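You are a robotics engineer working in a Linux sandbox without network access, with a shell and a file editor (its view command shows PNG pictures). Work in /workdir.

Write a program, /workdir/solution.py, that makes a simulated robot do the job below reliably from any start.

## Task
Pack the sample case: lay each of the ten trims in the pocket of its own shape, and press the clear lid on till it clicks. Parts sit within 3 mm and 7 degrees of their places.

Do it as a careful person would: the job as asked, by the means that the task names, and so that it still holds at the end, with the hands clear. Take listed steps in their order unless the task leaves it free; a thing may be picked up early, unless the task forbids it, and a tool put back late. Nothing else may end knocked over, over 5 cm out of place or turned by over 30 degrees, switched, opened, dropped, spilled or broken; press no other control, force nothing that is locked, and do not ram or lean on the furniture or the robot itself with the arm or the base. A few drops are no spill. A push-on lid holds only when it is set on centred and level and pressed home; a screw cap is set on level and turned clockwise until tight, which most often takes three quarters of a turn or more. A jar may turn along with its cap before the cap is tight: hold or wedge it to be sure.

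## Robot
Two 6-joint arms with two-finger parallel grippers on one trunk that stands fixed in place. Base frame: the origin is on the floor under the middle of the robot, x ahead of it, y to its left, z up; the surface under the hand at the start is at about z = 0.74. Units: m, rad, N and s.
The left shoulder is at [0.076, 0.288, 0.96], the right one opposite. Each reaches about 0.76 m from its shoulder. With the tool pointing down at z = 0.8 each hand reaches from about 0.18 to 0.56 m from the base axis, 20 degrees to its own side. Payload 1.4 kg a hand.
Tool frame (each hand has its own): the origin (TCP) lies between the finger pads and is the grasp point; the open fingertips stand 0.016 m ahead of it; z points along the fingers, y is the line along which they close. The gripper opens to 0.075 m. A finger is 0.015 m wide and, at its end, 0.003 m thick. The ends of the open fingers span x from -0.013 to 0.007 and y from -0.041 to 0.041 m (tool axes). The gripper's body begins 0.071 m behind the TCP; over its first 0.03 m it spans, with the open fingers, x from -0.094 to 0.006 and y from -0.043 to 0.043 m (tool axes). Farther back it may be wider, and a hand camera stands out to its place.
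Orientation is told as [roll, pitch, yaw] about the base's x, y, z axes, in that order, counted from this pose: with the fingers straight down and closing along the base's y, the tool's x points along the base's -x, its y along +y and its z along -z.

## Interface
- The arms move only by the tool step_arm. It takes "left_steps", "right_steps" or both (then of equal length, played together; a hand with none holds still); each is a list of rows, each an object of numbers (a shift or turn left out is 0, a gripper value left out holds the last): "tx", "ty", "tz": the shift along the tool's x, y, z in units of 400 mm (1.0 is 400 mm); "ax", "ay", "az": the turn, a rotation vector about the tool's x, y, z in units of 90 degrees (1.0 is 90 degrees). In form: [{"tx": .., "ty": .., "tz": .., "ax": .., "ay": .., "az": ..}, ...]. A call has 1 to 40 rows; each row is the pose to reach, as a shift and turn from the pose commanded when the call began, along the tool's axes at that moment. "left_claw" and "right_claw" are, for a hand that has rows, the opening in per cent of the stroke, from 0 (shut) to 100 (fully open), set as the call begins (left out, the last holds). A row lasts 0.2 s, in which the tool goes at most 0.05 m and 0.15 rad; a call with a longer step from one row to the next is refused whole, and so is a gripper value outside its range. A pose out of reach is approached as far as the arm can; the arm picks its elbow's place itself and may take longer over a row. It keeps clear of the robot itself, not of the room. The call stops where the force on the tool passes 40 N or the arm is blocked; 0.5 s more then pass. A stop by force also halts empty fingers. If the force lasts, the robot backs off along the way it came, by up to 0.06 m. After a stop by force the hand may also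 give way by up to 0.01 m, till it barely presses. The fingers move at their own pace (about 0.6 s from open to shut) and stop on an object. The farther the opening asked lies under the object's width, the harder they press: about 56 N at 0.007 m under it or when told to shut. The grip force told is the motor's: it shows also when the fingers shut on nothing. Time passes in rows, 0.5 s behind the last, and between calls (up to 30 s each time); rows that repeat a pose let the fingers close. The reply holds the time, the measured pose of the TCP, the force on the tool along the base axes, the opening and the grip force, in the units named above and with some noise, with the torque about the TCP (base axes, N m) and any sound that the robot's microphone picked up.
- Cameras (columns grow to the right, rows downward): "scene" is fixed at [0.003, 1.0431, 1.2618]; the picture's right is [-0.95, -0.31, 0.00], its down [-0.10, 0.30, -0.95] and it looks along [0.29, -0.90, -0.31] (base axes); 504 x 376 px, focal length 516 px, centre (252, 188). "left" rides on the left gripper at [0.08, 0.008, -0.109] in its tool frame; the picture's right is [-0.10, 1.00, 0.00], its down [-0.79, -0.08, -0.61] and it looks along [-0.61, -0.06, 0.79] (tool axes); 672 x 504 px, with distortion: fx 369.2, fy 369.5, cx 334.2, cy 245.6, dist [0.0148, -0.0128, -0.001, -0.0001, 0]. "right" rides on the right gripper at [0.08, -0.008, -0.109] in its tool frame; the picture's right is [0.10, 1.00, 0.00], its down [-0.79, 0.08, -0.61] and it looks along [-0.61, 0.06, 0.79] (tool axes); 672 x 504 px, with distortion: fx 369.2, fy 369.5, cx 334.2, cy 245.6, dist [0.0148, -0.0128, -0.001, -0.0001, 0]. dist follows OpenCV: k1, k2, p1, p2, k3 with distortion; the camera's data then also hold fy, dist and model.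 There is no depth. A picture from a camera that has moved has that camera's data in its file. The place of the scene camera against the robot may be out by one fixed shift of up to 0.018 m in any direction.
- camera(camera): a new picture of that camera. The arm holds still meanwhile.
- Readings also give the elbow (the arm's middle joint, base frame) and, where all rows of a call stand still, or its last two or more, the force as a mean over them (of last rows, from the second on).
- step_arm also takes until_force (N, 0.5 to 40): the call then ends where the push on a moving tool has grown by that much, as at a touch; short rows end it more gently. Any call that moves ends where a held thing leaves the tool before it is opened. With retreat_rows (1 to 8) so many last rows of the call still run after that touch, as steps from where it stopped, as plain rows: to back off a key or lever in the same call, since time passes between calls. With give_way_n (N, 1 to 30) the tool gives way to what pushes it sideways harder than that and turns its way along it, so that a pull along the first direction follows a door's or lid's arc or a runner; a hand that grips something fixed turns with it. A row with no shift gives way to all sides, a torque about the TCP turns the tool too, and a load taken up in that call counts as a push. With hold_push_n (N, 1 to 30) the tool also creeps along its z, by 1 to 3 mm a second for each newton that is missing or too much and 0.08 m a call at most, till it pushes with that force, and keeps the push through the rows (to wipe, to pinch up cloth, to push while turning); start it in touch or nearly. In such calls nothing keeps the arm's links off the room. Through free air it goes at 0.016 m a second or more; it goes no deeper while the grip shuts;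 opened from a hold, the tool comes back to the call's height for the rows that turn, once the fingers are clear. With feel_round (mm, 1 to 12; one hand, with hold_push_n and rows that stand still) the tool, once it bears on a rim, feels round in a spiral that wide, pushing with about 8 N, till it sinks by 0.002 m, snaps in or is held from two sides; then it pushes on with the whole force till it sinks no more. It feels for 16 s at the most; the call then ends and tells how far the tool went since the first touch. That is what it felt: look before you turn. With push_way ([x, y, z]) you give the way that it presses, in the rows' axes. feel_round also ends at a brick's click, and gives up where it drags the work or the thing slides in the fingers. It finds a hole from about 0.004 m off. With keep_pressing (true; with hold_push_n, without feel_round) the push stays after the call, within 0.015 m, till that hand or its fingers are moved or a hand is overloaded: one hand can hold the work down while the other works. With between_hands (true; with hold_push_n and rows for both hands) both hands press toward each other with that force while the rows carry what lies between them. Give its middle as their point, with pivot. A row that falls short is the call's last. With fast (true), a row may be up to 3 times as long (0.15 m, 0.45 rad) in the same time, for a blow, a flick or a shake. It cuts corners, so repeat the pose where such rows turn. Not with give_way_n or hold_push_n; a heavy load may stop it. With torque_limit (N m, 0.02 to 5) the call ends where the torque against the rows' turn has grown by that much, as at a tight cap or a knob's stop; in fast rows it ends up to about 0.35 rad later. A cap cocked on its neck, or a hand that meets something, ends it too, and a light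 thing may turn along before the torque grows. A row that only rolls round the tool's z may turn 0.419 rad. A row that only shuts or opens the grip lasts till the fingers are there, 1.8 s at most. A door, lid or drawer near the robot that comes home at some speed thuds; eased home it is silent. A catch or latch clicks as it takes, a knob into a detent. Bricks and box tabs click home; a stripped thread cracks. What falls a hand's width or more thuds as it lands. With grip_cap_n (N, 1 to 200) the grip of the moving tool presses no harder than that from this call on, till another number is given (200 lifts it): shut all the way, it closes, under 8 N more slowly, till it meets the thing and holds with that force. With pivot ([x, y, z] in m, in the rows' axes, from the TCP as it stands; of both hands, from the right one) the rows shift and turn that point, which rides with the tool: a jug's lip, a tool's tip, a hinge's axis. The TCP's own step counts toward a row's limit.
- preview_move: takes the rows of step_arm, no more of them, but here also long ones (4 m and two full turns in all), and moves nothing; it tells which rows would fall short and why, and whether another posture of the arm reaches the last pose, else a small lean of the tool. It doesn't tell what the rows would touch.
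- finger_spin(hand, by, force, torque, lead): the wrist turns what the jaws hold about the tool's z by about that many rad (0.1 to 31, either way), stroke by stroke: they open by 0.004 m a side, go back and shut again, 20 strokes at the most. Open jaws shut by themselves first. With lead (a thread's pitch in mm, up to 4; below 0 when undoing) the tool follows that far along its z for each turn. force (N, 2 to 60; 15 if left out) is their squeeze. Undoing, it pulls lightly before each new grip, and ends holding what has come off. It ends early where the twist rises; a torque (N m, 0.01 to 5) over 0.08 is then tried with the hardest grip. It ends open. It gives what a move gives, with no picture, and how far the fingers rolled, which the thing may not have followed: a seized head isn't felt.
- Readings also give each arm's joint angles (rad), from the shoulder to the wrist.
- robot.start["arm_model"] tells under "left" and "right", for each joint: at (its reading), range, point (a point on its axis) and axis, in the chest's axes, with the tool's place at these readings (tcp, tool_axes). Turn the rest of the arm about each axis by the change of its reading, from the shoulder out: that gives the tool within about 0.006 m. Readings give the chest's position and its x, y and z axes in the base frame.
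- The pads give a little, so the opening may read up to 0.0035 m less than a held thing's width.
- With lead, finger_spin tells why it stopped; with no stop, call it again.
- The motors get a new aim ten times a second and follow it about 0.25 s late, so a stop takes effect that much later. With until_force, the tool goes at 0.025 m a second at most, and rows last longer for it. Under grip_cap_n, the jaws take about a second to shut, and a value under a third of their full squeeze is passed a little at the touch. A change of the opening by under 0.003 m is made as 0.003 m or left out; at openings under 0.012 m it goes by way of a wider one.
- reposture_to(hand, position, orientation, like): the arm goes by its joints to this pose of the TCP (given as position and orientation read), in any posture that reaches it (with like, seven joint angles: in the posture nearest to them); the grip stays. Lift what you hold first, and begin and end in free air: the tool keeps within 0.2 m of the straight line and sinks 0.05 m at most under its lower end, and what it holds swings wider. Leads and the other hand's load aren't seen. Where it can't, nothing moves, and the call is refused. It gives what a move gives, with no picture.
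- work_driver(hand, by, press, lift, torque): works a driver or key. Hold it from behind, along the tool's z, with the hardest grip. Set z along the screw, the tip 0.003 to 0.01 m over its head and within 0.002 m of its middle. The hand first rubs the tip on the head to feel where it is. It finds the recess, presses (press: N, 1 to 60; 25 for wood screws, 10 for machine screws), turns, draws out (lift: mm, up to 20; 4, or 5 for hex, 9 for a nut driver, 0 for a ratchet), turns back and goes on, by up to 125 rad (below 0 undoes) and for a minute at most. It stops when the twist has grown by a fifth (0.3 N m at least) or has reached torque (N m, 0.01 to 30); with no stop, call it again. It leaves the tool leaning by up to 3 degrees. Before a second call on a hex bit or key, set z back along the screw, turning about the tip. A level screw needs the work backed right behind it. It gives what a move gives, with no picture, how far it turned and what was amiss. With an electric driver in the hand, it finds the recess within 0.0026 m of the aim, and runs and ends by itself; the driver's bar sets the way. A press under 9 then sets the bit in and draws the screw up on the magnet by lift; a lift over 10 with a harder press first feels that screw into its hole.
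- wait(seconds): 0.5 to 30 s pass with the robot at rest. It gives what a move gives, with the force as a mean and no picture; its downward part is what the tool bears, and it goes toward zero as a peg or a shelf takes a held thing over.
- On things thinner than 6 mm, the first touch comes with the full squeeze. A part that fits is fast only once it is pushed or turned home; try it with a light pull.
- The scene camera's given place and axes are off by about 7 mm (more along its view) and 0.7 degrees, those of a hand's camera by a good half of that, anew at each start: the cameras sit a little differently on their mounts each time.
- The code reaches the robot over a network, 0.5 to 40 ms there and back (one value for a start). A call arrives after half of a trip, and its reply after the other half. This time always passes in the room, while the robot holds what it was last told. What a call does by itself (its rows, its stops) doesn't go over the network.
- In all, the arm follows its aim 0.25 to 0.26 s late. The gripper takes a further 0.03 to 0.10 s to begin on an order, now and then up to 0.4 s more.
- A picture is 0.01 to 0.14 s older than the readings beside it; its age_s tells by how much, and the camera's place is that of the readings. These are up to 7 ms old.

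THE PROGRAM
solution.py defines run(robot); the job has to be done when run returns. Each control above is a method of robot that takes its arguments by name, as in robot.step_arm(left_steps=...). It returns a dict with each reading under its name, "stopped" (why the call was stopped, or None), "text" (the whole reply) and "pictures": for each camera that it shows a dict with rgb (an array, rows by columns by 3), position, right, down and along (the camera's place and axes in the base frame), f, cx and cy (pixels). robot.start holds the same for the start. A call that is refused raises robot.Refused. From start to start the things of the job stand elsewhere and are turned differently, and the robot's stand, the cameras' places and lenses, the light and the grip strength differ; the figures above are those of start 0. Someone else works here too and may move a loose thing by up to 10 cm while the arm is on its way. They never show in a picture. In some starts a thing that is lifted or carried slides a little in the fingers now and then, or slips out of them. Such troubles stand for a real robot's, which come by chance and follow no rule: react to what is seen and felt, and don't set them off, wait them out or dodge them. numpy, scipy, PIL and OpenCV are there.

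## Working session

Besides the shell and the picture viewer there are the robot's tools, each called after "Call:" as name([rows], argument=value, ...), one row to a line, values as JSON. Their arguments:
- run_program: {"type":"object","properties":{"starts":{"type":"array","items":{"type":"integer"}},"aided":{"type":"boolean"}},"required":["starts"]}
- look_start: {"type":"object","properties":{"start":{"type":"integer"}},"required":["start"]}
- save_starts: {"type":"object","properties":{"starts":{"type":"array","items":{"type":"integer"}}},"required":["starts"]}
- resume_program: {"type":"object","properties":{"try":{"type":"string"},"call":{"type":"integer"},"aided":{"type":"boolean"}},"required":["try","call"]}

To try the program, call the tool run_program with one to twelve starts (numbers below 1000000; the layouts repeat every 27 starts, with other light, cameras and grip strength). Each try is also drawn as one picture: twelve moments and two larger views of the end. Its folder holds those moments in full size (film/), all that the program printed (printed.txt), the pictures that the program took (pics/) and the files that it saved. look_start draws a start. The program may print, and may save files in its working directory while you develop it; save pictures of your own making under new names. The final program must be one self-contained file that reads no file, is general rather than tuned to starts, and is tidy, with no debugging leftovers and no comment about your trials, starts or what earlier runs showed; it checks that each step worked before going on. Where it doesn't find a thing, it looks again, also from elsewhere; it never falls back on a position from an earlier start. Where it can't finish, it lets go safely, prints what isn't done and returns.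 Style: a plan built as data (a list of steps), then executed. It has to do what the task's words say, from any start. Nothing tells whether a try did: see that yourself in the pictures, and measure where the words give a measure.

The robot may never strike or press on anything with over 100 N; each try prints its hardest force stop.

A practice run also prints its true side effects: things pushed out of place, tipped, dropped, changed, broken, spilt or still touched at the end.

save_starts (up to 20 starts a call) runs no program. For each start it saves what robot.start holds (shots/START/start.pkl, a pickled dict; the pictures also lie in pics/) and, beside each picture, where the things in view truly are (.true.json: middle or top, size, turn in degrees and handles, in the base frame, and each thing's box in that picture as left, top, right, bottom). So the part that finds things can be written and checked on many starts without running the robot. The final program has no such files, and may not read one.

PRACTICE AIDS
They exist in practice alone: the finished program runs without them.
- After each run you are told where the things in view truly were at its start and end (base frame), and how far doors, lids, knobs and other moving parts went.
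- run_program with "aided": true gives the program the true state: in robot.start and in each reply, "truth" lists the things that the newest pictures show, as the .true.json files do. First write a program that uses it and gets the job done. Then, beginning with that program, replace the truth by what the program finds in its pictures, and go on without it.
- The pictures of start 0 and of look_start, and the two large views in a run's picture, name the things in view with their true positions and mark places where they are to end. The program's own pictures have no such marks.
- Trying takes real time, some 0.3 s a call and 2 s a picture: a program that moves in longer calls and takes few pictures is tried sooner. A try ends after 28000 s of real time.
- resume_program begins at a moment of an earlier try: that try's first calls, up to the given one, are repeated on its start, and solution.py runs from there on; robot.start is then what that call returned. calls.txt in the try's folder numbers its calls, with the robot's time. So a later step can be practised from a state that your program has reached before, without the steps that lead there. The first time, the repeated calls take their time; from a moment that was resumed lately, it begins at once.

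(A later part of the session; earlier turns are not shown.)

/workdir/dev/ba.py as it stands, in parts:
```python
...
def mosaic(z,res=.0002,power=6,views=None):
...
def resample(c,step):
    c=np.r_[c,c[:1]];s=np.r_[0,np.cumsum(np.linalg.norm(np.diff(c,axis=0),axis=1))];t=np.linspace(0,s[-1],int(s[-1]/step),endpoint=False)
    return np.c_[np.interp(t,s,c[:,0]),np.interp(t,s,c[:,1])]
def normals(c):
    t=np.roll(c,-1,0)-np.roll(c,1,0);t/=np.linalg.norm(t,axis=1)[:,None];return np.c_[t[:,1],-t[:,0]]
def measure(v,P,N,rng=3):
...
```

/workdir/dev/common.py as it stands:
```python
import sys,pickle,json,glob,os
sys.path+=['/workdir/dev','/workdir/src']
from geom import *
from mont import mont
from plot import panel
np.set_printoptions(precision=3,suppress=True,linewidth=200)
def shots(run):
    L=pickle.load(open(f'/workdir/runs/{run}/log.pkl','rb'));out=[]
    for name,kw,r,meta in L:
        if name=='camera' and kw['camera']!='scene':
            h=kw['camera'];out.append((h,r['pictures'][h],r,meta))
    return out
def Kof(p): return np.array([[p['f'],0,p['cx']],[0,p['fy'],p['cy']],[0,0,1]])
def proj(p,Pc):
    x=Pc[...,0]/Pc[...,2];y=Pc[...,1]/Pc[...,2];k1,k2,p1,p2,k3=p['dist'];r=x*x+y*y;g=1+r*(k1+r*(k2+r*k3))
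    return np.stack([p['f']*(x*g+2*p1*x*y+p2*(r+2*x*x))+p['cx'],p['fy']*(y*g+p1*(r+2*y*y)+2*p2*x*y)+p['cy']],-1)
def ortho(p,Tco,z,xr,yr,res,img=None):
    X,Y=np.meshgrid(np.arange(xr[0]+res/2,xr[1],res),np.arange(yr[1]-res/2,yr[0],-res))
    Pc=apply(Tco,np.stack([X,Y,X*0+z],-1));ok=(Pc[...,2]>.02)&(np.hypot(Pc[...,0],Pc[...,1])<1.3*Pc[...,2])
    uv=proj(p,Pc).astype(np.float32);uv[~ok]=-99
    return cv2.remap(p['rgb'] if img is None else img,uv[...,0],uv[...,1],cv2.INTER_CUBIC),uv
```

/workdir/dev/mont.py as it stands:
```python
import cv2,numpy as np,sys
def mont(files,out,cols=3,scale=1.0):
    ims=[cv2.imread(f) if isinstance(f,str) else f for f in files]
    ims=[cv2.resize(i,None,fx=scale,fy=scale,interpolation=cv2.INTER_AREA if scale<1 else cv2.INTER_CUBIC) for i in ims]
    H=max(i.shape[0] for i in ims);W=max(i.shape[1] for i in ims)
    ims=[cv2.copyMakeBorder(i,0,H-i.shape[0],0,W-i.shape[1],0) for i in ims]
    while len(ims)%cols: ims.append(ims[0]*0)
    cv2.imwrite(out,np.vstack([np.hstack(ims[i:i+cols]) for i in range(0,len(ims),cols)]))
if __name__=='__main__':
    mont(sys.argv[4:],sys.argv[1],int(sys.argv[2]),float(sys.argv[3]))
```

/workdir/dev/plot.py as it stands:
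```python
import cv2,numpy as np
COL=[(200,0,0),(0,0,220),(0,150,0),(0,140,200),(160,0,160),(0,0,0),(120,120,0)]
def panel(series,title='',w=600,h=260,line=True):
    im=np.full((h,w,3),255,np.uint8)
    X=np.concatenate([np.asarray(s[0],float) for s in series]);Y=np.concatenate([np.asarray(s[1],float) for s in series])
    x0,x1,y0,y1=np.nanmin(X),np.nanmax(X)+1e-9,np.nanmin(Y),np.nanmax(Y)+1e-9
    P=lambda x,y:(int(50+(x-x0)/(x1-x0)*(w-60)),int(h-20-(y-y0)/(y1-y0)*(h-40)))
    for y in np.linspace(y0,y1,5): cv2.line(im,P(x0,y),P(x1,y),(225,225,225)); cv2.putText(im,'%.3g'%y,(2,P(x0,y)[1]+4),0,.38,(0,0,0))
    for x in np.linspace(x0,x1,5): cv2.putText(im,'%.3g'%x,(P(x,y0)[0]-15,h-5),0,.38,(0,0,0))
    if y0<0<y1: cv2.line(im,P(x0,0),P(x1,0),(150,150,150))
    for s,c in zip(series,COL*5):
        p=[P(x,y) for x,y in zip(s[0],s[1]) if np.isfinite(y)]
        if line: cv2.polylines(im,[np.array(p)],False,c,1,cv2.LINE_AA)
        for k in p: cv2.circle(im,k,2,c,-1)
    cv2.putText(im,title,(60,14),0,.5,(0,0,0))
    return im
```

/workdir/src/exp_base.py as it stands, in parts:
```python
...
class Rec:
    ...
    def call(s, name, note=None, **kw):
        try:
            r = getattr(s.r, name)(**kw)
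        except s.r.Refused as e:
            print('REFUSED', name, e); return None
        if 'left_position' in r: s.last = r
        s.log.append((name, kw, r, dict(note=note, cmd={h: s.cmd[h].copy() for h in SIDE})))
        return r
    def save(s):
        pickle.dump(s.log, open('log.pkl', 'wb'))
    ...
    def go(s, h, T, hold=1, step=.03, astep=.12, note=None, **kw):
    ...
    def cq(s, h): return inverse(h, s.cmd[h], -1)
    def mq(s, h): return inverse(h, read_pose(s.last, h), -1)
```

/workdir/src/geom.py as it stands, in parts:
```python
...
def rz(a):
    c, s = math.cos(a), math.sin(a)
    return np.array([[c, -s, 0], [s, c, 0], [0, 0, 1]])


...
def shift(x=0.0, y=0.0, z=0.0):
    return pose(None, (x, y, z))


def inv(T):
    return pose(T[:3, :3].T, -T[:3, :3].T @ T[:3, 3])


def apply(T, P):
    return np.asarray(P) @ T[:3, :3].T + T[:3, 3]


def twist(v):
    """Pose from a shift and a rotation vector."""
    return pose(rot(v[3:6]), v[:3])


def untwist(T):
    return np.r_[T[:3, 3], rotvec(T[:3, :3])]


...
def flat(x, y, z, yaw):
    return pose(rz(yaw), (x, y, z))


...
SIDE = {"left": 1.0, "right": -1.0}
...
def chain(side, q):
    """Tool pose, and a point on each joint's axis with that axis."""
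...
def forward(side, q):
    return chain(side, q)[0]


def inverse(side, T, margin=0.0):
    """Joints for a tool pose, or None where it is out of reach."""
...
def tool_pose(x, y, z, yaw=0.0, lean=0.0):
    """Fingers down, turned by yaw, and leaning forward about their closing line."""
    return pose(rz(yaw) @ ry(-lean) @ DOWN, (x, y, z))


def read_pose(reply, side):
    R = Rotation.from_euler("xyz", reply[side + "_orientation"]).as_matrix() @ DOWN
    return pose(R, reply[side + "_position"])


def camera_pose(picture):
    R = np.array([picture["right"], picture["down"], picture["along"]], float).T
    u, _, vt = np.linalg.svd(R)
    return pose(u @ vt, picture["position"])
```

```bash
cd /workdir; cat > dev/kincal.py <<'E'
from common import *
from scipy.optimize import least_squares
curves,depth,TT=pickle.load(open('out/ba.pkl','rb'))
def data(run,h):
    L=pickle.load(open(f'runs/{run}/log.pkl','rb'));out=[];i=-1
    mounts=[]
    for name,kw,r,meta in L:
        if 'left_position' in r:last=r
        if name=='camera':
            i+=1
            if kw['camera']==h:
                C=camera_pose(r['pictures'][h]);mounts.append(untwist(inv(read_pose(last,h))@C))
                if (run,i) in TT: out.append([C,TT[run,i][0],inverse(h,meta['cmd'][h],-1),last])
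    M=twist(np.median(mounts,0));print(h,'mount',np.median(mounts,0)*1000,np.std(mounts,0)*1000)
    for o in out:o[0]=inverse(h,o[0]@inv(M),-1)
    return M,out
def torques(h,q):
    T,P,A=chain(h,q);g=np.array([0,0,-9.81])
    ms=[(1.2,(P[1]+P[2])/2,2),(1.0,(P[2]+P[3])/2,3),(.45,(P[3]+P[4])/2,4),(.4,P[4],5),(.8,apply(T,(-.04,0,-.10)),6)]
    return np.array([sum(m*np.cross(c-P[j],g)@A[j] for m,c,k in ms if j<k) for j in range(6)])
if __name__=='__main__':
  for run,Tc in (('006_start0',flat(.33,-.01,.761,-np.pi/2)),('006_start6',flat(.256,.121,.761,np.radians(91)))):
    for h in SIDE:
        M,D=data(run,h)
        tau=[torques(h,d[0]) for d in D];sg=[np.tanh((d[2]-d[0])/.008) for d in D]
        for name,use in (('offs',[1,0,0,0]),('+grav',[1,1,0,0]),('+play',[1,1,1,0]),('+gravsign',[1,1,1,1])):
            def res(x):
                r=[]
                for d,t,s in zip(D,tau,sg):
                    q=d[0]+x[:6]+x[18:24]*t*use[1]+x[24:30]*s*use[2]+x[30:36]*np.tanh(t/.05)*use[3]
                    C=forward(h,q)@M@twist(x[6:12]);true=Tc@twist(x[12:18])@inv(d[1])
                    e=untwist(inv(C@inv(M))@true@inv(M));r.append(e*[1e3,1e3,1e3,200,200,200])
                return np.r_[np.ravel(r),x[:6]*3,x[6:9]*100,x[9:12]*20,x[12:15]*300,x[15:17]*1000,x[17]*30,x[18:]*3]
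            f=least_squares(res,np.zeros(36),loss='soft_l1');r=res(f.x)[:len(D)*6].reshape(-1,6)
            print(run,h,len(D),name,'rms mm/mrad',np.sqrt((r**2).mean(0))*[1,1,1,5,5,5])
            print('     q',f.x[:6]*1e3,'cam',f.x[6:12]*1e3) 
            if use[1]:print('     case',f.x[12:18]*1e3,'g',f.x[18:24]*1e3)
            if use[3]:print('     play',f.x[24:30]*1e3,'gs',f.x[30:]*1e3)
E
python3 dev/kincal.py
```

```text
left mount [  79.706    7.711 -109.359 -497.274 -547.721 1601.349] [0.395 0.492 0.239 1.    0.88  0.566]
006_start0 left 27 offs rms mm/mrad [1.381 1.046 0.872 2.618 3.382 3.411]
     q [ 29.479   3.969 -13.893  94.352  22.658 -63.6  ] cam [-0.64   1.242  2.23  -0.73  -1.364  3.551]
006_start0 left 27 +grav rms mm/mrad [1.317 0.938 0.859 2.965 3.028 3.221]
     q [ 28.193   0.709 -20.18   93.323  23.48  -62.046] cam [-0.613 -0.339  4.162 -0.683 -1.81   3.016]
     case [ -7.941 -10.601   1.746  -0.382   0.128  18.305] g [ 0.     0.146  1.709 15.1   10.485  7.635]
006_start0 left 27 +play rms mm/mrad [0.577 0.702 0.558 2.756 2.401 1.301]
     q [ 25.333   5.462 -18.499  91.799  23.226 -56.106] cam [-0.563  0.589  3.368 -1.363 -2.104  2.48 ]
     case [ -6.352 -10.002   1.513  -0.743  -0.227  23.149] g [ -0.      0.415   0.4    14.235 -19.274  28.914]
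006_start0 left 27 +gravsign rms mm/mrad [0.524 0.688 0.555 2.632 2.358 1.263]
     q [ 25.653   3.171 -11.101  90.454  24.145 -56.949] cam [-0.6    0.599  3.31  -0.821 -2.662  2.213]
     case [-6.406 -9.822  1.307 -0.638 -0.216 22.47 ] g [  0.      0.355   1.192   5.897 -47.748   1.358]
     play [-4.935 -2.232 -0.053 -2.252 -2.371 -1.748] gs [ -0.      3.171 -11.101   2.374   3.73   27.281]
right mount [  80.116   -8.025 -109.514 -533.477 -484.217 1414.973] [0.22  0.252 0.165 0.966 0.862 0.631]
006_start0 right 28 offs rms mm/mrad [0.931 0.684 0.902 3.005 2.79  3.964]
     q [ 17.984   1.852  23.858 -36.229 -41.698 -17.435] cam [ 0.615  5.365 -6.783  3.001  4.378  1.405]
006_start0 right 28 +grav rms mm/mrad [0.971 0.586 0.816 3.277 2.897 3.93 ]
     q [ 17.968 -18.576  28.767 -31.091 -41.9   -14.96 ] cam [ 0.776  4.97  -5.685  2.8    4.248  0.584]
     case [ 1.813 -1.031 -2.1   -2.028  0.978 16.188] g [ -0.      1.167  -0.33   13.519  -0.391 -61.094]
006_start0 right 28 +play rms mm/mrad [0.457 0.392 0.671 2.51  2.516 1.17 ]
     q [ 17.941 -12.342  16.48  -28.594 -40.648 -17.42 ] cam [ 0.477  5.158 -5.558  3.056  3.846  1.497]
     case [ 0.934 -0.432 -2.293 -3.794  1.709 13.594] g [ -0.      1.08    0.693  12.16   -7.169 -20.717]
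006_start0 right 28 +gravsign rms mm/mrad [0.457 0.393 0.672 2.514 2.506 1.136]
     q [ 17.931  -6.165   8.303 -28.636 -40.64  -17.419] cam [ 0.476  5.172 -5.592  3.089  3.846  1.499]
     case [ 0.938 -0.435 -2.271 -3.794  1.711 13.578] g [-0.     1.08   0.674 10.892 -7.618 -1.378]
     play [-3.771 -1.24  -0.672 -2.045 -1.961 -1.586] gs [ -0.     -6.165   8.303   0.183   0.112 -27.689]
left mount [  80.406    7.265 -109.342 -498.356 -546.243 1602.749] [0.825 0.529 0.212 1.989 1.855 0.854]
006_start6 left 17 offs rms mm/mrad [0.673 0.639 0.779 3.463 2.197 4.224]
     q [ 19.098  11.411  -2.338  64.379  -3.354 -18.705] cam [ 1.668  0.679 -0.827  3.887  5.069 -2.017]
006_start6 left 17 +grav rms mm/mrad [0.551 0.598 0.721 3.322 2.003 4.066]
     q [ 19.352   4.973  10.548  75.397  -3.584 -19.467] cam [ 1.577 -0.821  1.385  4.253  5.896 -1.017]
     case [ 3.592 14.411  0.529  0.555  0.242 15.788] g [ -0.      0.53   -4.035  21.264   0.395 -82.065]
006_start6 left 17 +play rms mm/mrad [0.517 0.444 0.608 2.788 1.894 3.413]
     q [ 18.041  -3.375  21.987  73.716  -3.679 -19.271] cam [ 1.782 -0.446  0.846  5.668  6.809 -1.101]
     case [ 3.558 14.353  0.91   0.396  0.132 16.056] g [  0.      1.634  -6.335  20.71    9.484 -51.531]
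006_start6 left 17 +gravsign rms mm/mrad [0.475 0.424 0.613 2.873 1.649 3.04 ]
     q [ 17.633  -2.439  12.018  74.787  -3.72  -19.098] cam [ 1.813 -0.385  0.809  5.277  7.002 -1.075]
     case [ 3.567 14.549  1.026  0.383  0.127 16.105] g [-0.     1.775 -6.621 10.962  1.549 -4.134]
     play [-2.233 -2.011  1.288 -0.181 -1.286 -1.295] gs [  0.     -2.439  12.018   3.164   0.284 -85.312]
right mount [  80.299   -7.763 -109.557 -535.019 -484.714 1415.085] [0.287 0.286 0.174 1.882 1.61  1.029]
006_start6 right 25 offs rms mm/mrad [0.93  0.879 1.098 2.049 2.78  4.206]
     q [ -0.898   7.634   5.278   7.711 -31.011  17.437] cam [ 3.612 -2.779 -1.503 -0.406  9.449 -6.285]
006_start6 right 25 +grav rms mm/mrad [0.92  0.802 1.014 2.298 2.435 4.209]
     q [ -1.367 -13.12   15.959  10.714 -30.567  17.509] cam [ 3.614 -4.004  0.183  0.078  9.338 -6.426]
     case [-2.363  1.214  0.674  1.047 -0.387 -8.592] g [-0.     1.133 -1.139  9.169 20.401  3.456]
006_start6 right 25 +play rms mm/mrad [0.818 0.62  0.73  1.783 2.191 3.419]
     q [  0.848  -8.212  16.249  11.845 -32.96   16.714] cam [ 3.561 -3.306 -0.137  0.144  8.862 -6.613]
     case [-1.638  0.954  0.834  1.501 -0.549 -8.524] g [-0.     0.993 -1.938  8.998 10.618 14.411]
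006_start6 right 25 +gravsign rms mm/mrad [0.817 0.625 0.728 1.794 2.178 3.374]
     q [  0.892  -4.046   8.08   11.627 -32.94   16.41 ] cam [ 3.563 -3.282 -0.159  0.277  8.881 -6.597]
     case [-1.626  0.951  0.803  1.49  -0.546 -8.594] g [ 0.     0.983 -1.894  8.624  2.526  1.401]
     play [-3.913 -1.815  0.591  1.209 -3.726 -1.279] gs [-0.    -4.046  8.08   0.072  1.142 28.18 ]
```

```bash
cd /workdir; cat > dev/dims2.py <<'E'
from ba import *
from scipy.optimize import least_squares
curves,depth,TT=pickle.load(open('out/ba2.pkl','rb'))
def rounded(pts,r,n=5):
    pts=np.array(pts,float);out=[];r=np.broadcast_to(r,len(pts))
    for i,b in enumerate(pts):
        u=pts[i-1]-b;v=pts[(i+1)%len(pts)]-b;u/=np.linalg.norm(u);v/=np.linalg.norm(v)
        half=math.acos(np.clip(u@v,-1,1))/2;c=b+(u+v)/np.linalg.norm(u+v)*r[i]/math.sin(half)
        a=b+u*r[i]/math.tan(half)-c;turn=(math.pi-2*half)*np.sign(u[1]*v[0]-u[0]*v[1])
        out+=[c+rz(t)[:2,:2]@a for t in np.linspace(0,turn,n)]
    return np.array(out)
box=lambda x,y,w,h,r:rounded([(x-w/2,y-h/2),(x+w/2,y-h/2),(x+w/2,y+h/2),(x-w/2,y+h/2)],r)
ell=lambda x,y,w,h:np.array([(x+w/2*math.cos(t),y+h/2*math.sin(t)) for t in np.linspace(0,2*np.pi,48,endpoint=False)])
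H={(-100,31):[box(0,-18.5,23,4,.8),box(0,18.5,18,4,.8),box(11.25,-.5,4.5,13,1.5),box(-11.25,-.5,4.5,13,1.5)],(-50,31):[ell(0,0,22,22)],(0,31):[ell(0,-6,10,10),box(0,9,5,8,.8)],
(50,31):[box(0,5,25,6,.8),box(0,-5,25,6,.8)],(-100,-31):[ell(6.5,0,6.5,6.5),ell(-6.5,0,6.5,6.5)],(-50,-31):[box(0,-18,25,5,.8),ell(0,13,11,11)],(50,-31):[box(0,y,25,5,.8) for y in(-12.5,-3.5,5.5)],(100,-31):[ell(0,5,5,5)]}
fixed=[dict(c=resample((c+k)*1e-3,.0006),kind='hole',sign=-1,fix=1) for k,cs in H.items() for c in cs]
free=[dict(c,c=(c['c']+(.00025,0))/1.007,fix=0) for c in curves if c['kind']!='hole']
curves=fixed+free;depth/=1.007
for v in V:
    T=TT[v['key']][0]@shift(-.00025);T[:3,3]/=1.007;v['T']=T
for it in range(8):
    P=np.vstack([np.c_[c['c'],np.full(len(c['c']),-depth if c['kind']=='hole' else 0)] for c in curves])
    N=np.vstack([np.c_[normals(c['c'])*c['sign'],np.zeros(len(c['c']))] for c in curves]);hole=P[:,2]<0
    num=np.zeros(len(P));den=num+1e-9;dn=0;dd=0;rms=[];bias=[]
    for v in V:
        for k in range(2):
            e,ok,J,s=measure(v,P,N,1.5);w=ok/(1+(e/.5)**2)**2*np.where(hole,3,1);J=np.c_[J,np.ones(len(J))]
            x=np.linalg.solve(J.T@(J*w[:,None])+np.eye(7),J.T@(w*e));v['T']=v['T']@twist(x)
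        e=e-J@x;num+=w*s*e;den+=w*s*s;rms.append(np.sqrt((w*e*e).sum()/w.sum()));bias.append(x[6])
        jd=-J[:,2]*hole;jd=jd-J@np.linalg.solve(J.T@(J*w[:,None])+np.eye(7),J.T@(w*jd));dn+=(w*jd*e).sum();dd+=(w*jd*jd).sum()
    depth+=dn/dd;off=num/den;k=0
    for c in curves:
        n=len(c['c']);d=N[k:k+n,:2]*gaussian_filter1d(off[k:k+n],.7,mode='wrap')[:,None];k+=n
        if not c['fix']:c['c']=resample(c['c']+d*1.3,.0006)
        elif it==7:q=c['c']+d;print('hole',np.round(c['c'].mean(0)*1e3,1),'shift',np.round(2*d.mean(0)*1e3,2),'grow',round(-off[k-n:k].mean()*1e3,2))
print('depth',depth,np.median(rms),np.mean(bias))
e=free[0]['c'];print([round(np.median(e[e[:,a]*s>(.123,.061)[a],a])*1e3,2) for a in(0,1) for s in(1,-1)])
pickle.dump((curves,depth,{v['key']:(v['T'],0) for v in V}),open('out/ba3.pkl','wb'))
rims={}
for c in free[1:]:
    q=c['c']*1e3;k=(int(round(q[:,0].mean()/50)*50),int(np.sign(q[:,1].mean())*31));q=q-k
    a=cv2.approxPolyDP(q.astype('f'),.16,True)[:,0].astype(float)
    def dist(x):
        a=x.reshape(-1,2);b=np.roll(a,-1,0);d=b-a;t=np.clip(((q[:,None]-a)*d).sum(2)/(d*d).sum(1),0,1);return np.linalg.norm(q[:,None]-a-t[...,None]*d,axis=2).min(1)
    a0=a.ravel().copy();a=least_squares(lambda x:np.r_[dist(x),(x-a0)*.1],a0).x.reshape(-1,2);rims[k]=np.round(a,1)
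    print(k,len(a),round(dist(np.round(a,1).ravel()).std(),3))
pickle.dump(rims,open('out/rims.pkl','wb'))
cv2.imwrite('out/floor.png',mosaic(-depth,res=.0001,power=25)[...,::-1])
E
python3 dev/dims2.py 2>&1 | grep -v -i warn; cat > dev/t.py <<'E'
from common import *
im=cv2.imread('out/floor.png');T=[]
for y in(31,-31):
  for x in(-100,-50,0,50,100):
    c=im[750-y*10-270:750-y*10+270,1400+x*10-200:1400+x*10+200].astype(np.float32);c=np.clip((c-50)*2.2,0,255).astype(np.uint8)
    for k in range(-25,26,5):
        for l in range(-20,21,5): cv2.circle(c,(200+l*10,270+k*10),1+(k==0 and l==0),(0,0,255),-1)
    T.append(c)
mont(T,'out/m.png',5,.9)
E
python3 dev/t.py
```

```text
hole [-100.    12.5] shift [-0.  0.] grow 0.0
hole [-100.    49.5] shift [0. 0.] grow -0.0
hole [-88.8  30.5] shift [-0.  0.] grow -0.01
hole [-111.3   30.5] shift [-0.  0.] grow -0.01
hole [-50.  31.] shift [ 0. -0.] grow -0.03
hole [ 0. 25.] shift [ 0.01 -0.  ] grow -0.02
hole [-0. 40.] shift [0.01 0.  ] grow -0.03
hole [50. 36.] shift [0.01 0.01] grow 0.0
hole [50. 26.] shift [0.01 0.01] grow 0.0
hole [-93.5 -31. ] shift [-0.01 -0.  ] grow 0.01
hole [-106.5  -31. ] shift [-0. -0.] grow 0.01
hole [-50. -49.] shift [-0. -0.] grow 0.0
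hole [-50. -18.] shift [-0. -0.] grow -0.02
hole [ 50.  -43.5] shift [ 0. -0.] grow 0.01
hole [ 50.  -34.5] shift [ 0. -0.] grow 0.01
hole [ 50.  -25.5] shift [ 0. -0.] grow 0.01
hole [100. -26.] shift [ 0.02 -0.  ] grow -0.05
depth 0.004513962588594435 0.1282601516972527 -0.013951234472818496
[np.float64(124.88), np.float64(-124.8), np.float64(61.9), np.float64(-61.81)]
(-100, -31) 19 0.016
(100, -31) 19 0.015
(0, -31) 22 0.017
(50, -31) 17 0.017
(-50, -31) 19 0.015
(50, 31) 18 0.016
(-50, 31) 30 0.015
(0, 31) 16 0.015
(100, 31) 19 0.017
(-100, 31) 19 0.016
```

View /workdir/out/m.png

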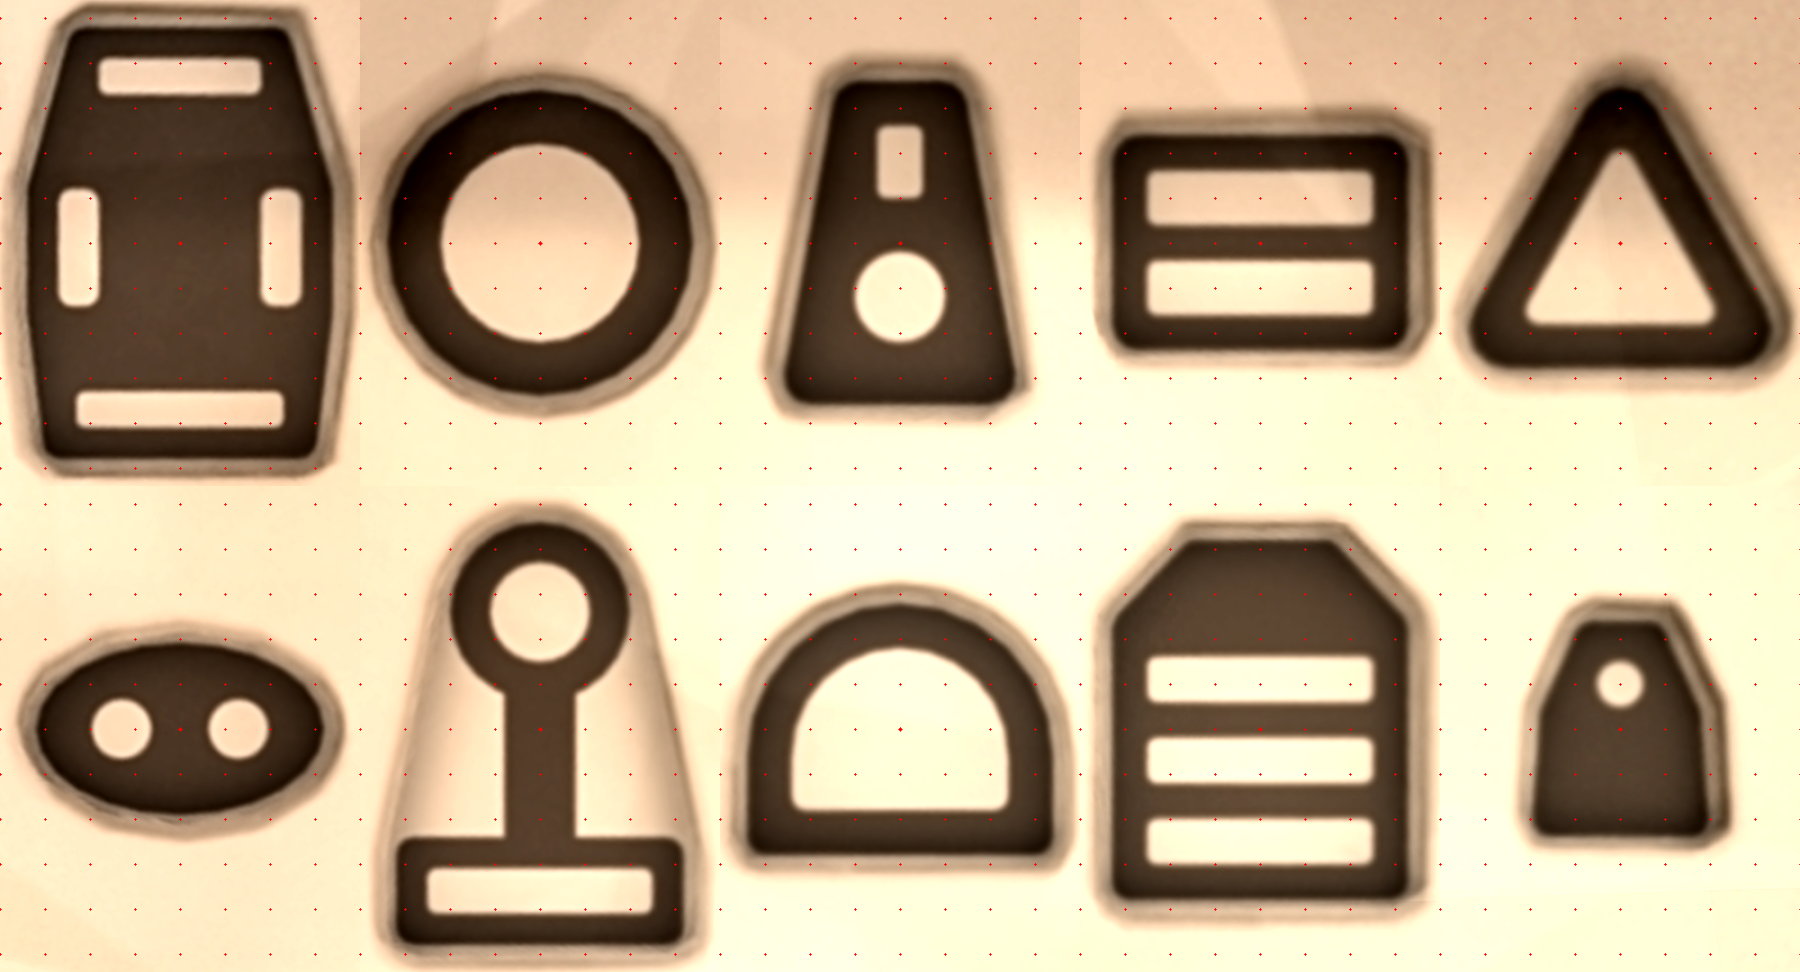

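```bash
cd /workdir; cat > src/shapes.py <<'E'

# ------------------------------------------------------- the things' shapes
# Outlines are in millimetres and run anticlockwise.


def rounded(corners, radius):
    corners = np.array(corners, float)
    points = []
    for i, (b, r) in enumerate(zip(corners, np.broadcast_to(radius, len(corners)))):
        u, v = corners[i - 1] - b, corners[(i + 1) % len(corners)] - b
        u, v = u / np.linalg.norm(u), v / np.linalg.norm(v)
        half = math.acos(u @ v) / 2
        centre = b + (u + v) / np.linalg.norm(u + v) * r / math.sin(half)
        spoke = b + u * r / math.tan(half) - centre
        sweep = math.pi - 2 * half
        points += [centre + rz(a)[:2, :2] @ spoke for a in np.linspace(0, sweep, 2 + int(sweep / 0.45))]
    return np.array(points)


def mirrored(right_half, radius):
    return rounded(list(right_half) + [(-x, y) for x, y in right_half[::-1] if x], radius)


def slot(x, y, w, h, radius=0.8):
    return mirrored([(w / 2, -h / 2), (w / 2, h / 2)], radius) + (x, y)


def arc(x, y, r, start, end, n):
    a = np.radians(np.linspace(start, end, n))
    return np.c_[x + r * np.cos(a), y + r * np.sin(a)]


def ellipse(x, y, w, h):
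    return arc(0, 0, 0.5, 0, 350, 36) * (w, h) + (x, y)


def arch(r, foot, corner):
    return np.r_[arc(0, -3, r, 0, 180, 19), arc(corner - r, foot + corner, corner, 180, 270, 5),
                 arc(r - corner, foot + corner, corner, 270, 360, 5)]


def hook_outline():
    return np.r_[arc(0, 13, 10, -66.4, 246.4, 31), [(-4, -12)], arc(-14, -14, 2, 90, 180, 5),
                 arc(-14, -22, 2, 180, 270, 5), arc(14, -22, 2, 270, 360, 5), arc(14, -14, 2, 0, 90, 5), [(4, -12)]]
E
cat > dev/fitsh.py <<'E'
from common import *
from scipy.optimize import least_squares
from ba import resample,normals
exec(open('src/shapes.py').read())
g=cv2.GaussianBlur(cv2.imread('out/floor.png').astype(np.float32).mean(2),(0,0),1.0)
def edge(c,k,sign):
    q=resample(c,.4);n=normals(q)*sign;t=np.arange(-1,1.01,.05);P=(q+k)[:,None]+t[None,:,None]*n[:,None]
    I=cv2.remap(g,(P[...,0]*10+1399.5).astype('f'),(749.5-P[...,1]*10).astype('f'),cv2.INTER_CUBIC);G=I[:,4:]-I[:,:-4]
    return q+n*t[2:-2][G.argmax(1)][:,None]
def dist(a,q):
    d=np.roll(a,-1,0)-a;t=np.clip(((q[:,None]-a)*d).sum(2)/((d*d).sum(1)+1e-9),0,1);return np.linalg.norm(q[:,None]-a-t[...,None]*d,axis=2).min(1)
F={'buckle':((-100,31),1,lambda x:mirrored([(x[0],x[1]),(x[2],x[3]),(x[2],x[4]),(x[5],x[6])],x[7]),[15,-24,17,-6,6,12,24,2]),
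'ring':((-50,31),1,lambda x:ellipse(0,0,x[0],x[0]),[34]),
'wedge':((0,31),1,lambda x:mirrored([(x[0],x[1]),(x[2],x[3])],x[4]),[13.2,-18,7,18,2.5]),
'slider':((50,31),1,lambda x:slot(0,0,x[0],x[1],x[2]),[33,24,3]),
'tri':((100,31),1,lambda x:mirrored([(x[0],x[1]),(0,x[2])],x[3]),[20,-14,22,4.5]),
'trihole':((100,31),-1,lambda x:mirrored([(x[0],x[1]),(0,x[2])],x[3]),[11.6,-9,12,1.5]),
'oval':((-100,-31),1,lambda x:ellipse(0,0,x[0],x[1]),[32,19]),
'hook':((-50,-31),1,lambda x:hook_outline()*x[0]+(0,x[1]),[1,0]),
'D':((0,-31),1,lambda x:arch(x[0],x[1],x[2])+(0,x[3]),[17,-14,2,0]),
'Dh':((0,-31),-1,lambda x:arch(x[0],x[1],x[2])+(0,x[3]),[12,-9,2,0]),
'ladder':((50,-31),1,lambda x:mirrored([(x[0],x[1]),(x[0],x[2]),(x[3],x[4])],x[5]),[16.5,-19,12,8,21,2.5]),
'bell':((100,-31),1,lambda x:mirrored([(x[0],x[1]),(x[2],x[3]),(x[4],x[5])],x[6]),[9.5,-12,9,2,4.5,12,2])}
for n,(k,s,f,x) in F.items():
    x=np.array(x,float)
    for it in range(2):
        q=edge(f(x),k,s);r=least_squares(lambda x:dist(f(x),q),x,loss='soft_l1',f_scale=.1,diff_step=1e-3);x=r.x
    print(n,np.round(x,2),round(np.sqrt(np.mean(r.fun**2)),3),np.ptp(f(x),axis=0))
rims=pickle.load(open('out/rims.pkl','rb'))
for k,a in rims.items():
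    a=cv2.approxPolyDP(a.astype('f'),.12,True)[:,0];print(k,' '.join('%g %g'%(round(float(x),1),round(float(y),1)) for x,y in a))
E
python3 dev/fitsh.py
cat >> src/exp_base.py <<'E'
    def goj(s, h, T, **kw):
        a, b = s.cq(h), inverse(h, T)
        n = int(max(np.abs(a-b).sum()/.11, np.linalg.norm(T[:3,3]-s.cmd[h][:3,3])/.03))+1
        Ts = [forward(h, a+(b-a)*(i+1)/n) for i in range(n)]
        for i,t in enumerate(Ts[:-1]): t[2,3] += .02*math.sin(math.pi*(i+1)/n)
        Ts += [T]*2
        while Ts:
            part, Ts = Ts[:38], Ts[38:]
            rows = s.rows(h, part); old = s.cmd[h]; s.cmd[h] = part[-1]
            r = s.call('step_arm', **{h+'_steps': rows}, **kw)
            if r is None: s.cmd[h] = old; return
            if r['stopped']: print(r['stopped'])
        return r
E
cat > /tmp/e4.py <<'E'
def run(robot):
    np.set_printoptions(precision=3, suppress=True, linewidth=200)
    s = Rec(robot)
    park = {h: tool_pose(.27, .42*SIDE[h], .97) for h in SIDE}
    cam = {h: inv(read_pose(robot.start, h)) @ camera_pose(robot.start['pictures'][h]) for h in SIDE}
    try:
        # the left camera looks at the right hand from several sides, fingers open and half shut
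        s.goj('left', tool_pose(.33, .12, .90, -1.57, .9))
        for k,(yaw, lean, claw) in enumerate([(0,0,100),(0,0,0),(1.57,0,100),(1.57,0,0),(1.57,0,40),(2.2,0,100),(.8,0,100),(-.8,0,100),(-1.4,0,100)]):
            T = tool_pose(.36,-.17,.90,yaw,lean)
            if inverse('right',T) is None: print('no',k); continue
            s.goj('right', T, right_claw=claw); s.call('camera', camera='left', note='hand')
        s.goj('right', tool_pose(.36,-.17,.90), right_claw=100)
        s.goj('left', tool_pose(.33, .10, .97, -1.57, .9)); s.call('camera', camera='left', note='hand')
        s.goj('right', park['right'])
        s.goj('left', tool_pose(.33, .05, .85))
        for claw in (100,80,60,45,30,20,10,0):
            s.go('left', s.cmd['left'], left_claw=claw, hold=5); s.call('camera', camera='left', note='fingers')
        s.goj('left', park['left'], left_claw=100)
        s.goj('right', tool_pose(.33, -.05, .85))
        for claw in (100,80,60,45,30,20,10,0):
            s.go('right', s.cmd['right'], right_claw=claw, hold=5); s.call('camera', camera='right', note='fingers')
    finally:
        s.save()
E
cat src/geom.py src/exp_base.py /tmp/e4.py > solution.py
```

```text
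buckle [ 15.01 -24.01  17.    -7.9    6.04  12.    24.01   2.22] 0.028 [33.991 48.012]
ring [33.89] 0.058 [33.889 33.889]
wedge [ 13.51 -18.     7.01  18.02   3.11] 0.04 [25.701 36.02 ]
slider [32.96 24.    3.07] 0.049 [32.961 23.997]
tri [ 19.97 -13.99  22.08   4.47] 0.061 [33.673 31.211]
trihole [11.58 -9.02 11.89  1.59] 0.055 [20.921 19.179]
oval [31.91 19.15] 0.047 [31.907 19.151]
hook [ 1.   -0.01] 0.037 [31.972 46.958]
D [ 16.99 -13.96   2.07  -0.09] 0.049 [33.97  27.942]
Dh [11.99 -8.94  1.57 -0.07] 0.041 [23.97  17.923]
ladder [ 16.48 -19.01  11.94   8.05  21.01   2.08] 0.039 [32.952 40.03 ]
bell [  9.95 -11.98   8.96   1.98   4.48  12.     2.  ] 0.045 [19.604 23.978]
(-100, -31) -17.8 0 -17.1 -3.1 -15.4 -5.7 -14.5 -6.5 -8.6 -10 -0 -11.4 8.7 -10 15.2 -6 17.1 -3.2 17.8 -0 17.1 3.3 15 6.2 8.6 10.1 0.1 11.5 -8.6 10 -15.3 5.9 -17.2 3
(100, -31) -3.7 13.7 -6.2 12.1 -6.7 11.3 -10.7 2 -11.5 -10.5 -10.3 -12.7 -9.5 -13.3 -8.6 -13.5 7.3 -13.8 8.6 -13.6 10.8 -12.2 11.4 -11 10.9 1.7 10.6 2.6 5.8 12.7 4.8 13.3
(0, -31) -16.1 6.6 -18.1 1.8 -18.8 -11.9 -18.5 -12.9 -17.2 -15.2 -15.9 -15.5 15.9 -15.6 17.1 -15.3 18.8 -12.6 18.8 -2.9 18.1 2.1 16.1 6.8 13 10.6 9.7 13.1 5.2 15 3.6 15.4 -0.4 15.8 -4.8 15.1 -9.8 13 -13.5 10
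(50, -31) -8.6 22.6 -17.4 13.7 -18.3 11.6 -18.3 -16.7 -17.9 -18.8 -15.8 -20.4 -14.5 -20.8 14.5 -20.8 15.6 -20.4 18 -18.8 18.1 -17.8 18.4 10.5 18.3 11.6 17.4 13.6 14.8 16.5 8.9 22.5 6.1 22.7
(-50, -31) -3 24.4 -5.9 23.2 -8.5 21.2 -11.4 16.1 -17.8 -13.6 -17.8 -21.8 -17.4 -23.5 -16.9 -24.3 -14.8 -25.6 -13.7 -25.8 14.3 -25.8 16.5 -24.7 17.5 -23.9 17.8 -13.7 14.5 2.5 11.4 16.2 8.4 21.4 3.6 24.2 2.5 24.5
(50, 31) -16.3 12.7 -18.2 9.4 -18.2 -9.7 -16.2 -12.9 -15 -13.3 13.5 -13.3 15.6 -13.2 16.5 -12.6 18.2 -9.8 18.4 -8.5 17.9 11.1 17.3 11.7 13.6 13.7 12.5 13.8 -15.6 13.3
(-50, 31) -4.9 18.1 -9.4 16.2 -12.7 13.7 -13.7 12.8 -16.3 9.3 -18.1 5 -18.7 1 -18.7 -0.5 -18.2 -4.7 -16.5 -9 -13.3 -13.3 -9.4 -16.3 -5.5 -17.9 -4.1 -18.3 0.3 -18.8 4.8 -18.1 9.3 -16.3 13.5 -13 16.2 -9.5 18.1 -5.1 18.8 0.1 18.2 5 16.6 8.8 15.6 10.4 13.1 13.5 9.3 16.4 4.7 18.2 -0 18.8
(0, 31) -5 19.7 -8.2 18.1 -8.6 17.3 -14.6 -14 -14.4 -15.1 -12.8 -18.8 -11.9 -19.2 9.3 -19.8 10.3 -19.7 13.8 -17.3 14.5 -16.5 14.5 -15.6 9.4 15.8 7.1 19 6.3 19.4 -4.2 19.8
(100, 31) -3.2 18.2 -5.4 16 -17.7 -6.4 -18.6 -9.3 -17.7 -12.6 -15.3 -14.9 -12.4 -15.7 12.3 -15.7 15.3 -15.1 17.4 -13.3 18.2 -11.9 18.7 -9.7 18.2 -7.3 17.2 -5.2 6.2 14.7 4.9 16.8 3 18.4 -0.3 19.1
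(-100, 31) -11.3 25.5 -13.8 23.6 -14.2 22.8 -18.8 6 -18.8 -8.4 -16.9 -23 -14.7 -25.2 -13.5 -25.8 12.7 -25.9 15.4 -24.9 16.3 -24.4 16.6 -23.6 18.8 -8.1 18.8 5.4 18.5 7.1 13.1 24.8 12 25.4 -10.4 25.8
```

Call:
run_program(starts=[0])

```text
start 0: the program ran to its end; ended at 101 s after 60 calls; force stops 0; side effects: none; picture: runs/007_start0/film.png
truly, at the start (base frame, m): sample case middle [0.33, -0.01, 0.75], turned -90.0 degrees; strap buckle middle [0.515, 0.177, 0.746], turned 119.0 degrees; round ring middle [0.385, -0.207, 0.745], turned 162.0 degrees; wedge cord lock middle [0.29, -0.184, 0.746], turned 99.0 degrees; strap slider middle [0.602, 0.2, 0.745], turned -86.0 degrees; triangle ring middle [0.314, -0.24, 0.745], turned -133.0 degrees; oval cord lock middle [0.587, 0.124, 0.746], turned 111.0 degrees; strap hook middle [0.495, -0.252, 0.745], turned 153.0 degrees; half-round ring middle [0.634, -0.012, 0.745], turned -41.0 degrees; ladder lock middle [0.616, -0.229, 0.745], turned -61.0 degrees; bell cord end middle [0.219, 0.065, 0.747], turned -86.0 degrees; sample case lid middle [0.484, -0.016, 0.764], turned -90.0 degrees; drum hood middle [0.285, -0.337, 0.75], turned -90.0 degrees; baffle ring middle [0.38, -0.36, 0.749], turned -90.0 degrees; separator drum middle [0.471, -0.358, 0.776], turned -140.0 degrees; blue toggle button middle [0.324, 0.301, 0.759], turned -90.0 degrees
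truly, at the end (base frame, m): sample case middle [0.33, -0.01, 0.75], turned -90.0 degrees; strap buckle middle [0.515, 0.177, 0.746], turned 119.0 degrees; round ring middle [0.385, -0.207, 0.745], turned 162.0 degrees; wedge cord lock middle [0.29, -0.184, 0.746], turned 99.0 degrees; strap slider middle [0.602, 0.2, 0.745], turned -86.0 degrees; triangle ring middle [0.314, -0.24, 0.745], turned -133.0 degrees; oval cord lock middle [0.587, 0.124, 0.746], turned 111.0 degrees; strap hook middle [0.495, -0.252, 0.745], turned 153.0 degrees; half-round ring middle [0.634, -0.012, 0.745], turned -41.0 degrees; ladder lock middle [0.616, -0.229, 0.745], turned -61.0 degrees; bell cord end middle [0.219, 0.065, 0.747], turned -86.0 degrees; sample case lid middle [0.484, -0.016, 0.764], turned -90.0 degrees; toggle spring middle [0.28, 0.436, 0.753], turned -90.0 degrees; green toggle button middle [0.276, 0.349, 0.759], turned -90.0 degrees; yellow toggle button middle [0.324, 0.349, 0.759], turned -90.0 degrees; red toggle button middle [0.276, 0.301, 0.759], turned -90.0 degrees
```

```bash
cd /workdir; cat >> src/shapes.py <<'E'


@dataclass
class Trim:
    name: str
    pocket: tuple       # its place on the insert, mm
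    height: float       # m
    colour: tuple
    outline: np.ndarray
    holes: list
    grips: tuple        # (direction of the closing line in degrees, point on it in mm)
    symmetry: int = 1


TRIMS = [
    Trim("strap buckle", (-100, 31), 0.012, (45, 45, 48),
         mirrored([(15, -24), (17, -8), (17, 6), (12, 24)], 2),
         [slot(0, -18.5, 23, 4), slot(0, 18.5, 18, 4), slot(11.25, -0.5, 4.5, 13, 1.5), slot(-11.25, -0.5, 4.5, 13, 1.5)],
         ((0, (0, -1)), (90, (0, 0)))),
    Trim("round ring", (-50, 31), 0.010, (50, 150, 140), ellipse(0, 0, 34, 34), [ellipse(0, 0, 22, 22)],
         ((0, (0, 0)),), 36),
    Trim("wedge cord lock", (0, 31), 0.013, (55, 90, 170), mirrored([(13.5, -18), (7, 18)], 3),
         [ellipse(0, -6, 10, 10), slot(0, 9, 5, 8)], ((90, (0, 0)), (0, (0, -3)))),
    Trim("strap slider", (50, 31), 0.010, (225, 220, 215), slot(0, 0, 33, 24, 3), [slot(0, 5, 25, 6), slot(0, -5, 25, 6)],
         ((90, (0, 0)), (0, (0, 0))), 2),
    Trim("triangle ring", (100, 31), 0.010, (215, 170, 50), mirrored([(20, -14), (0, 22)], 4.5),
         [mirrored([(11.55, -9), (0, 11.8)], 1.5)], ((90, (0, 1.6)), (29, (-3.1, -3.6)), (151, (3.1, -3.6)))),
    Trim("oval cord lock", (-100, -31), 0.013, (200, 60, 55), ellipse(0, 0, 32, 19),
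         [ellipse(6.5, 0, 6.5, 6.5), ellipse(-6.5, 0, 6.5, 6.5)], ((90, (0, 0)), (0, (0, 0))), 2),
    Trim("strap hook", (-50, -31), 0.010, (135, 70, 165), hook_outline(), [slot(0, -18, 25, 5), ellipse(0, 13, 11, 11)],
         ((90, (0, -0.5)), (0, (0, -1)))),
    Trim("half-round ring", (0, -31), 0.010, (225, 115, 45), arch(17, -14, 2), [arch(12, -9, 1.5)],
         ((90, (0, 0)), (0, (0, -6)))),
    Trim("ladder lock", (50, -31), 0.010, (140, 140, 145), mirrored([(16.5, -19), (16.5, 12), (8, 21)], 2),
         [slot(0, y, 25, 5) for y in (-12.5, -3.5, 5.5)], ((0, (0, 0)), (90, (0, 1)))),
    Trim("bell cord end", (100, -31), 0.014, (70, 150, 80), mirrored([(10, -12), (9, 2), (4.5, 12)], 2),
         [ellipse(0, 5, 5, 5)], ((0, (0, -4)), (90, (0, 0)))),
]
E
cat > dev/t.py <<'E'
from common import *
S=shots('007_start0')
ims=[cv2.resize(np.clip(255*(p['rgb'][60:400,200:480,::-1]/255.)**.6,0,255).astype(np.uint8),None,fx=1.5,fy=1.5,interpolation=cv2.INTER_CUBIC) for h,p,r,m in S if m['note']=='hand']
mont(ims[:8],'out/m.png',4)
E
python3 dev/t.py
```

```text
(no output)
```

View /workdir/out/m.png

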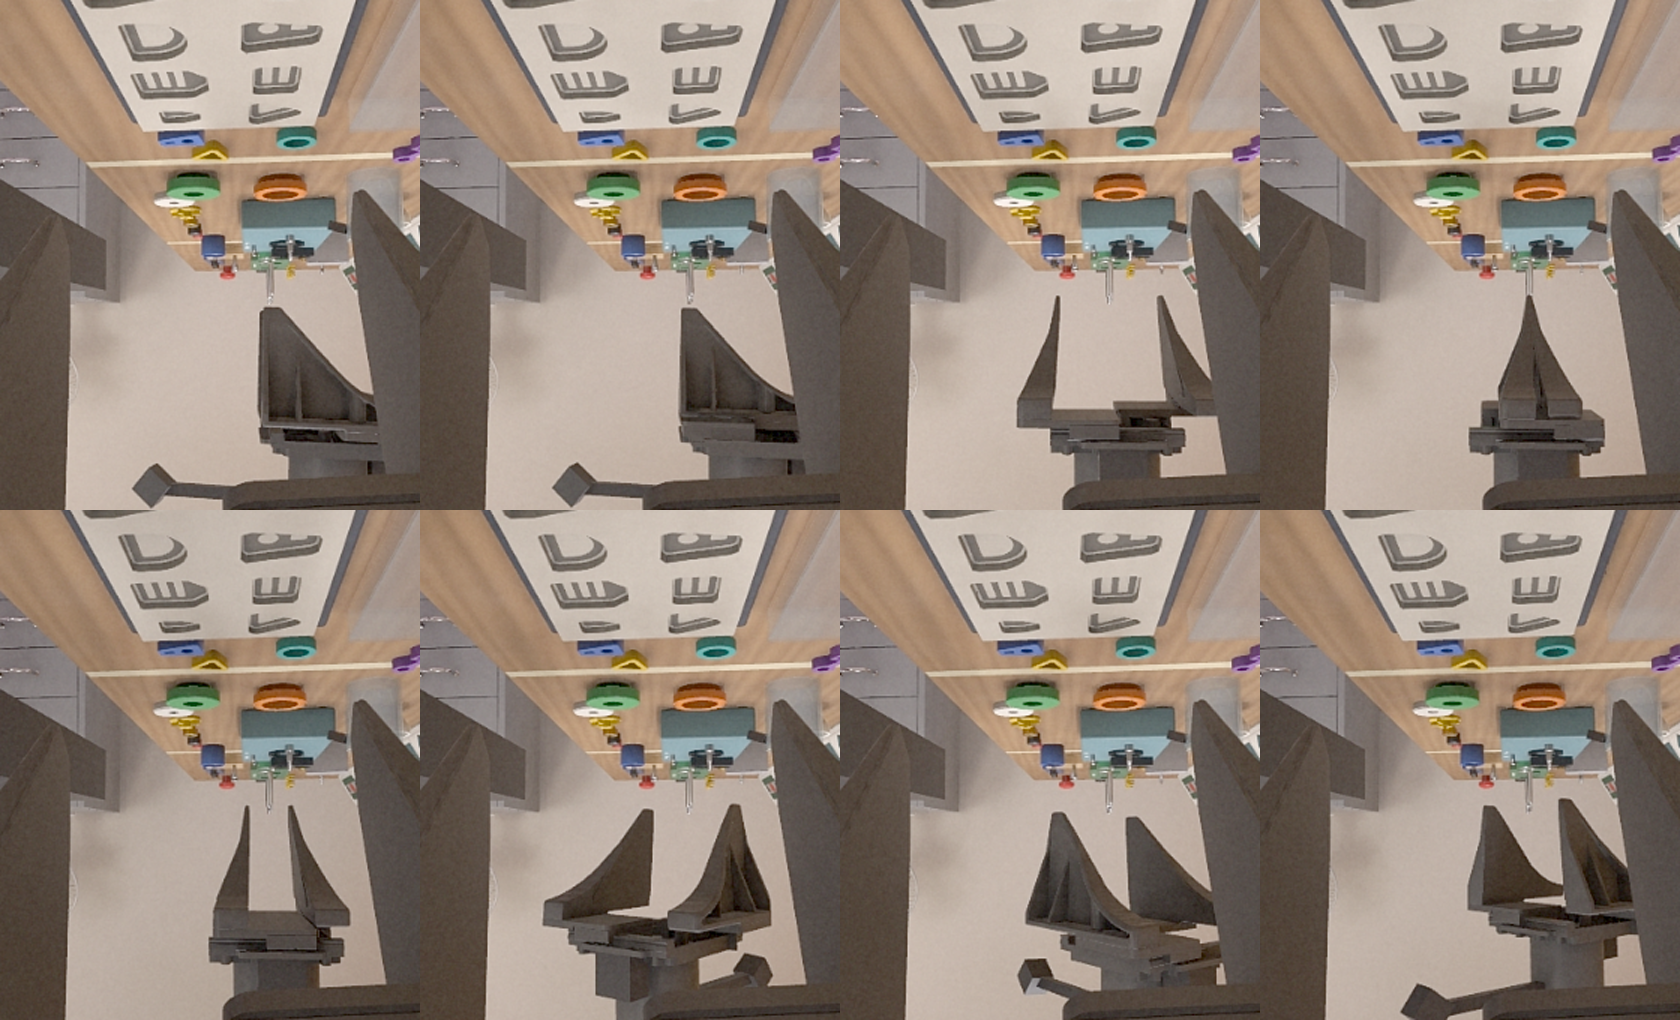

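```bash
cd /workdir
cat > /tmp/e5.py <<'E'
def run(robot):
    np.set_printoptions(precision=1, suppress=True, linewidth=200)
    s = Rec(robot); rng = np.random.default_rng(0)
    s.goj('right', tool_pose(.28, -.42, .97))
    h = 'left'
    try:
        for pi,T in enumerate((tool_pose(.36, -.05, .81), tool_pose(.27, .15, .81, -1.5), tool_pose(.44, .0, .83, -.6, .2))):
            s.goj(h, shift(0,0,.03)@T)
            for name, prof in (('fast',[0.5,0]),('mid',[.8,.6,.4,.2,0]),('slow',list(np.linspace(.9,0,10))),('ease',[.6,.35,.2,.12,.08,.04,0])):
                E=[];X=[]
                for k in range(7):
                    Tt = T@twist(rng.uniform(-1,1,6)*[.002,.002,.003,.01,.01,.01])
                    q = inverse(h, Tt); D = inverse(h, shift(0,0,.03)@Tt)-q
                    D[[0,4,5]] = (.04,-.06,.06)
                    Ts=[forward(h,q+D*f) for f in [.5,1,1,1]+prof+[0]]
                    rows=s.rows(h,Ts); s.cmd[h]=Ts[-1]
                    s.call('step_arm', left_steps=rows, note=name)
                    E.append((s.mq(h)+s.q(h))/2-q); X.append(read_pose(s.last,h)[:3,3]-Tt[:3,3])
                print(pi,name,'mean',np.mean(E,0)*1e3,'sd',np.std(E,0)*1e3,'xyz',np.mean(X,0)*1e3,np.std(X,0)*1e3,'D',D[1:4]*1e3)
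    finally:
        s.save()
E
cat src/geom.py src/exp_base.py /tmp/e5.py > solution.py
```

```text
(no output)
```

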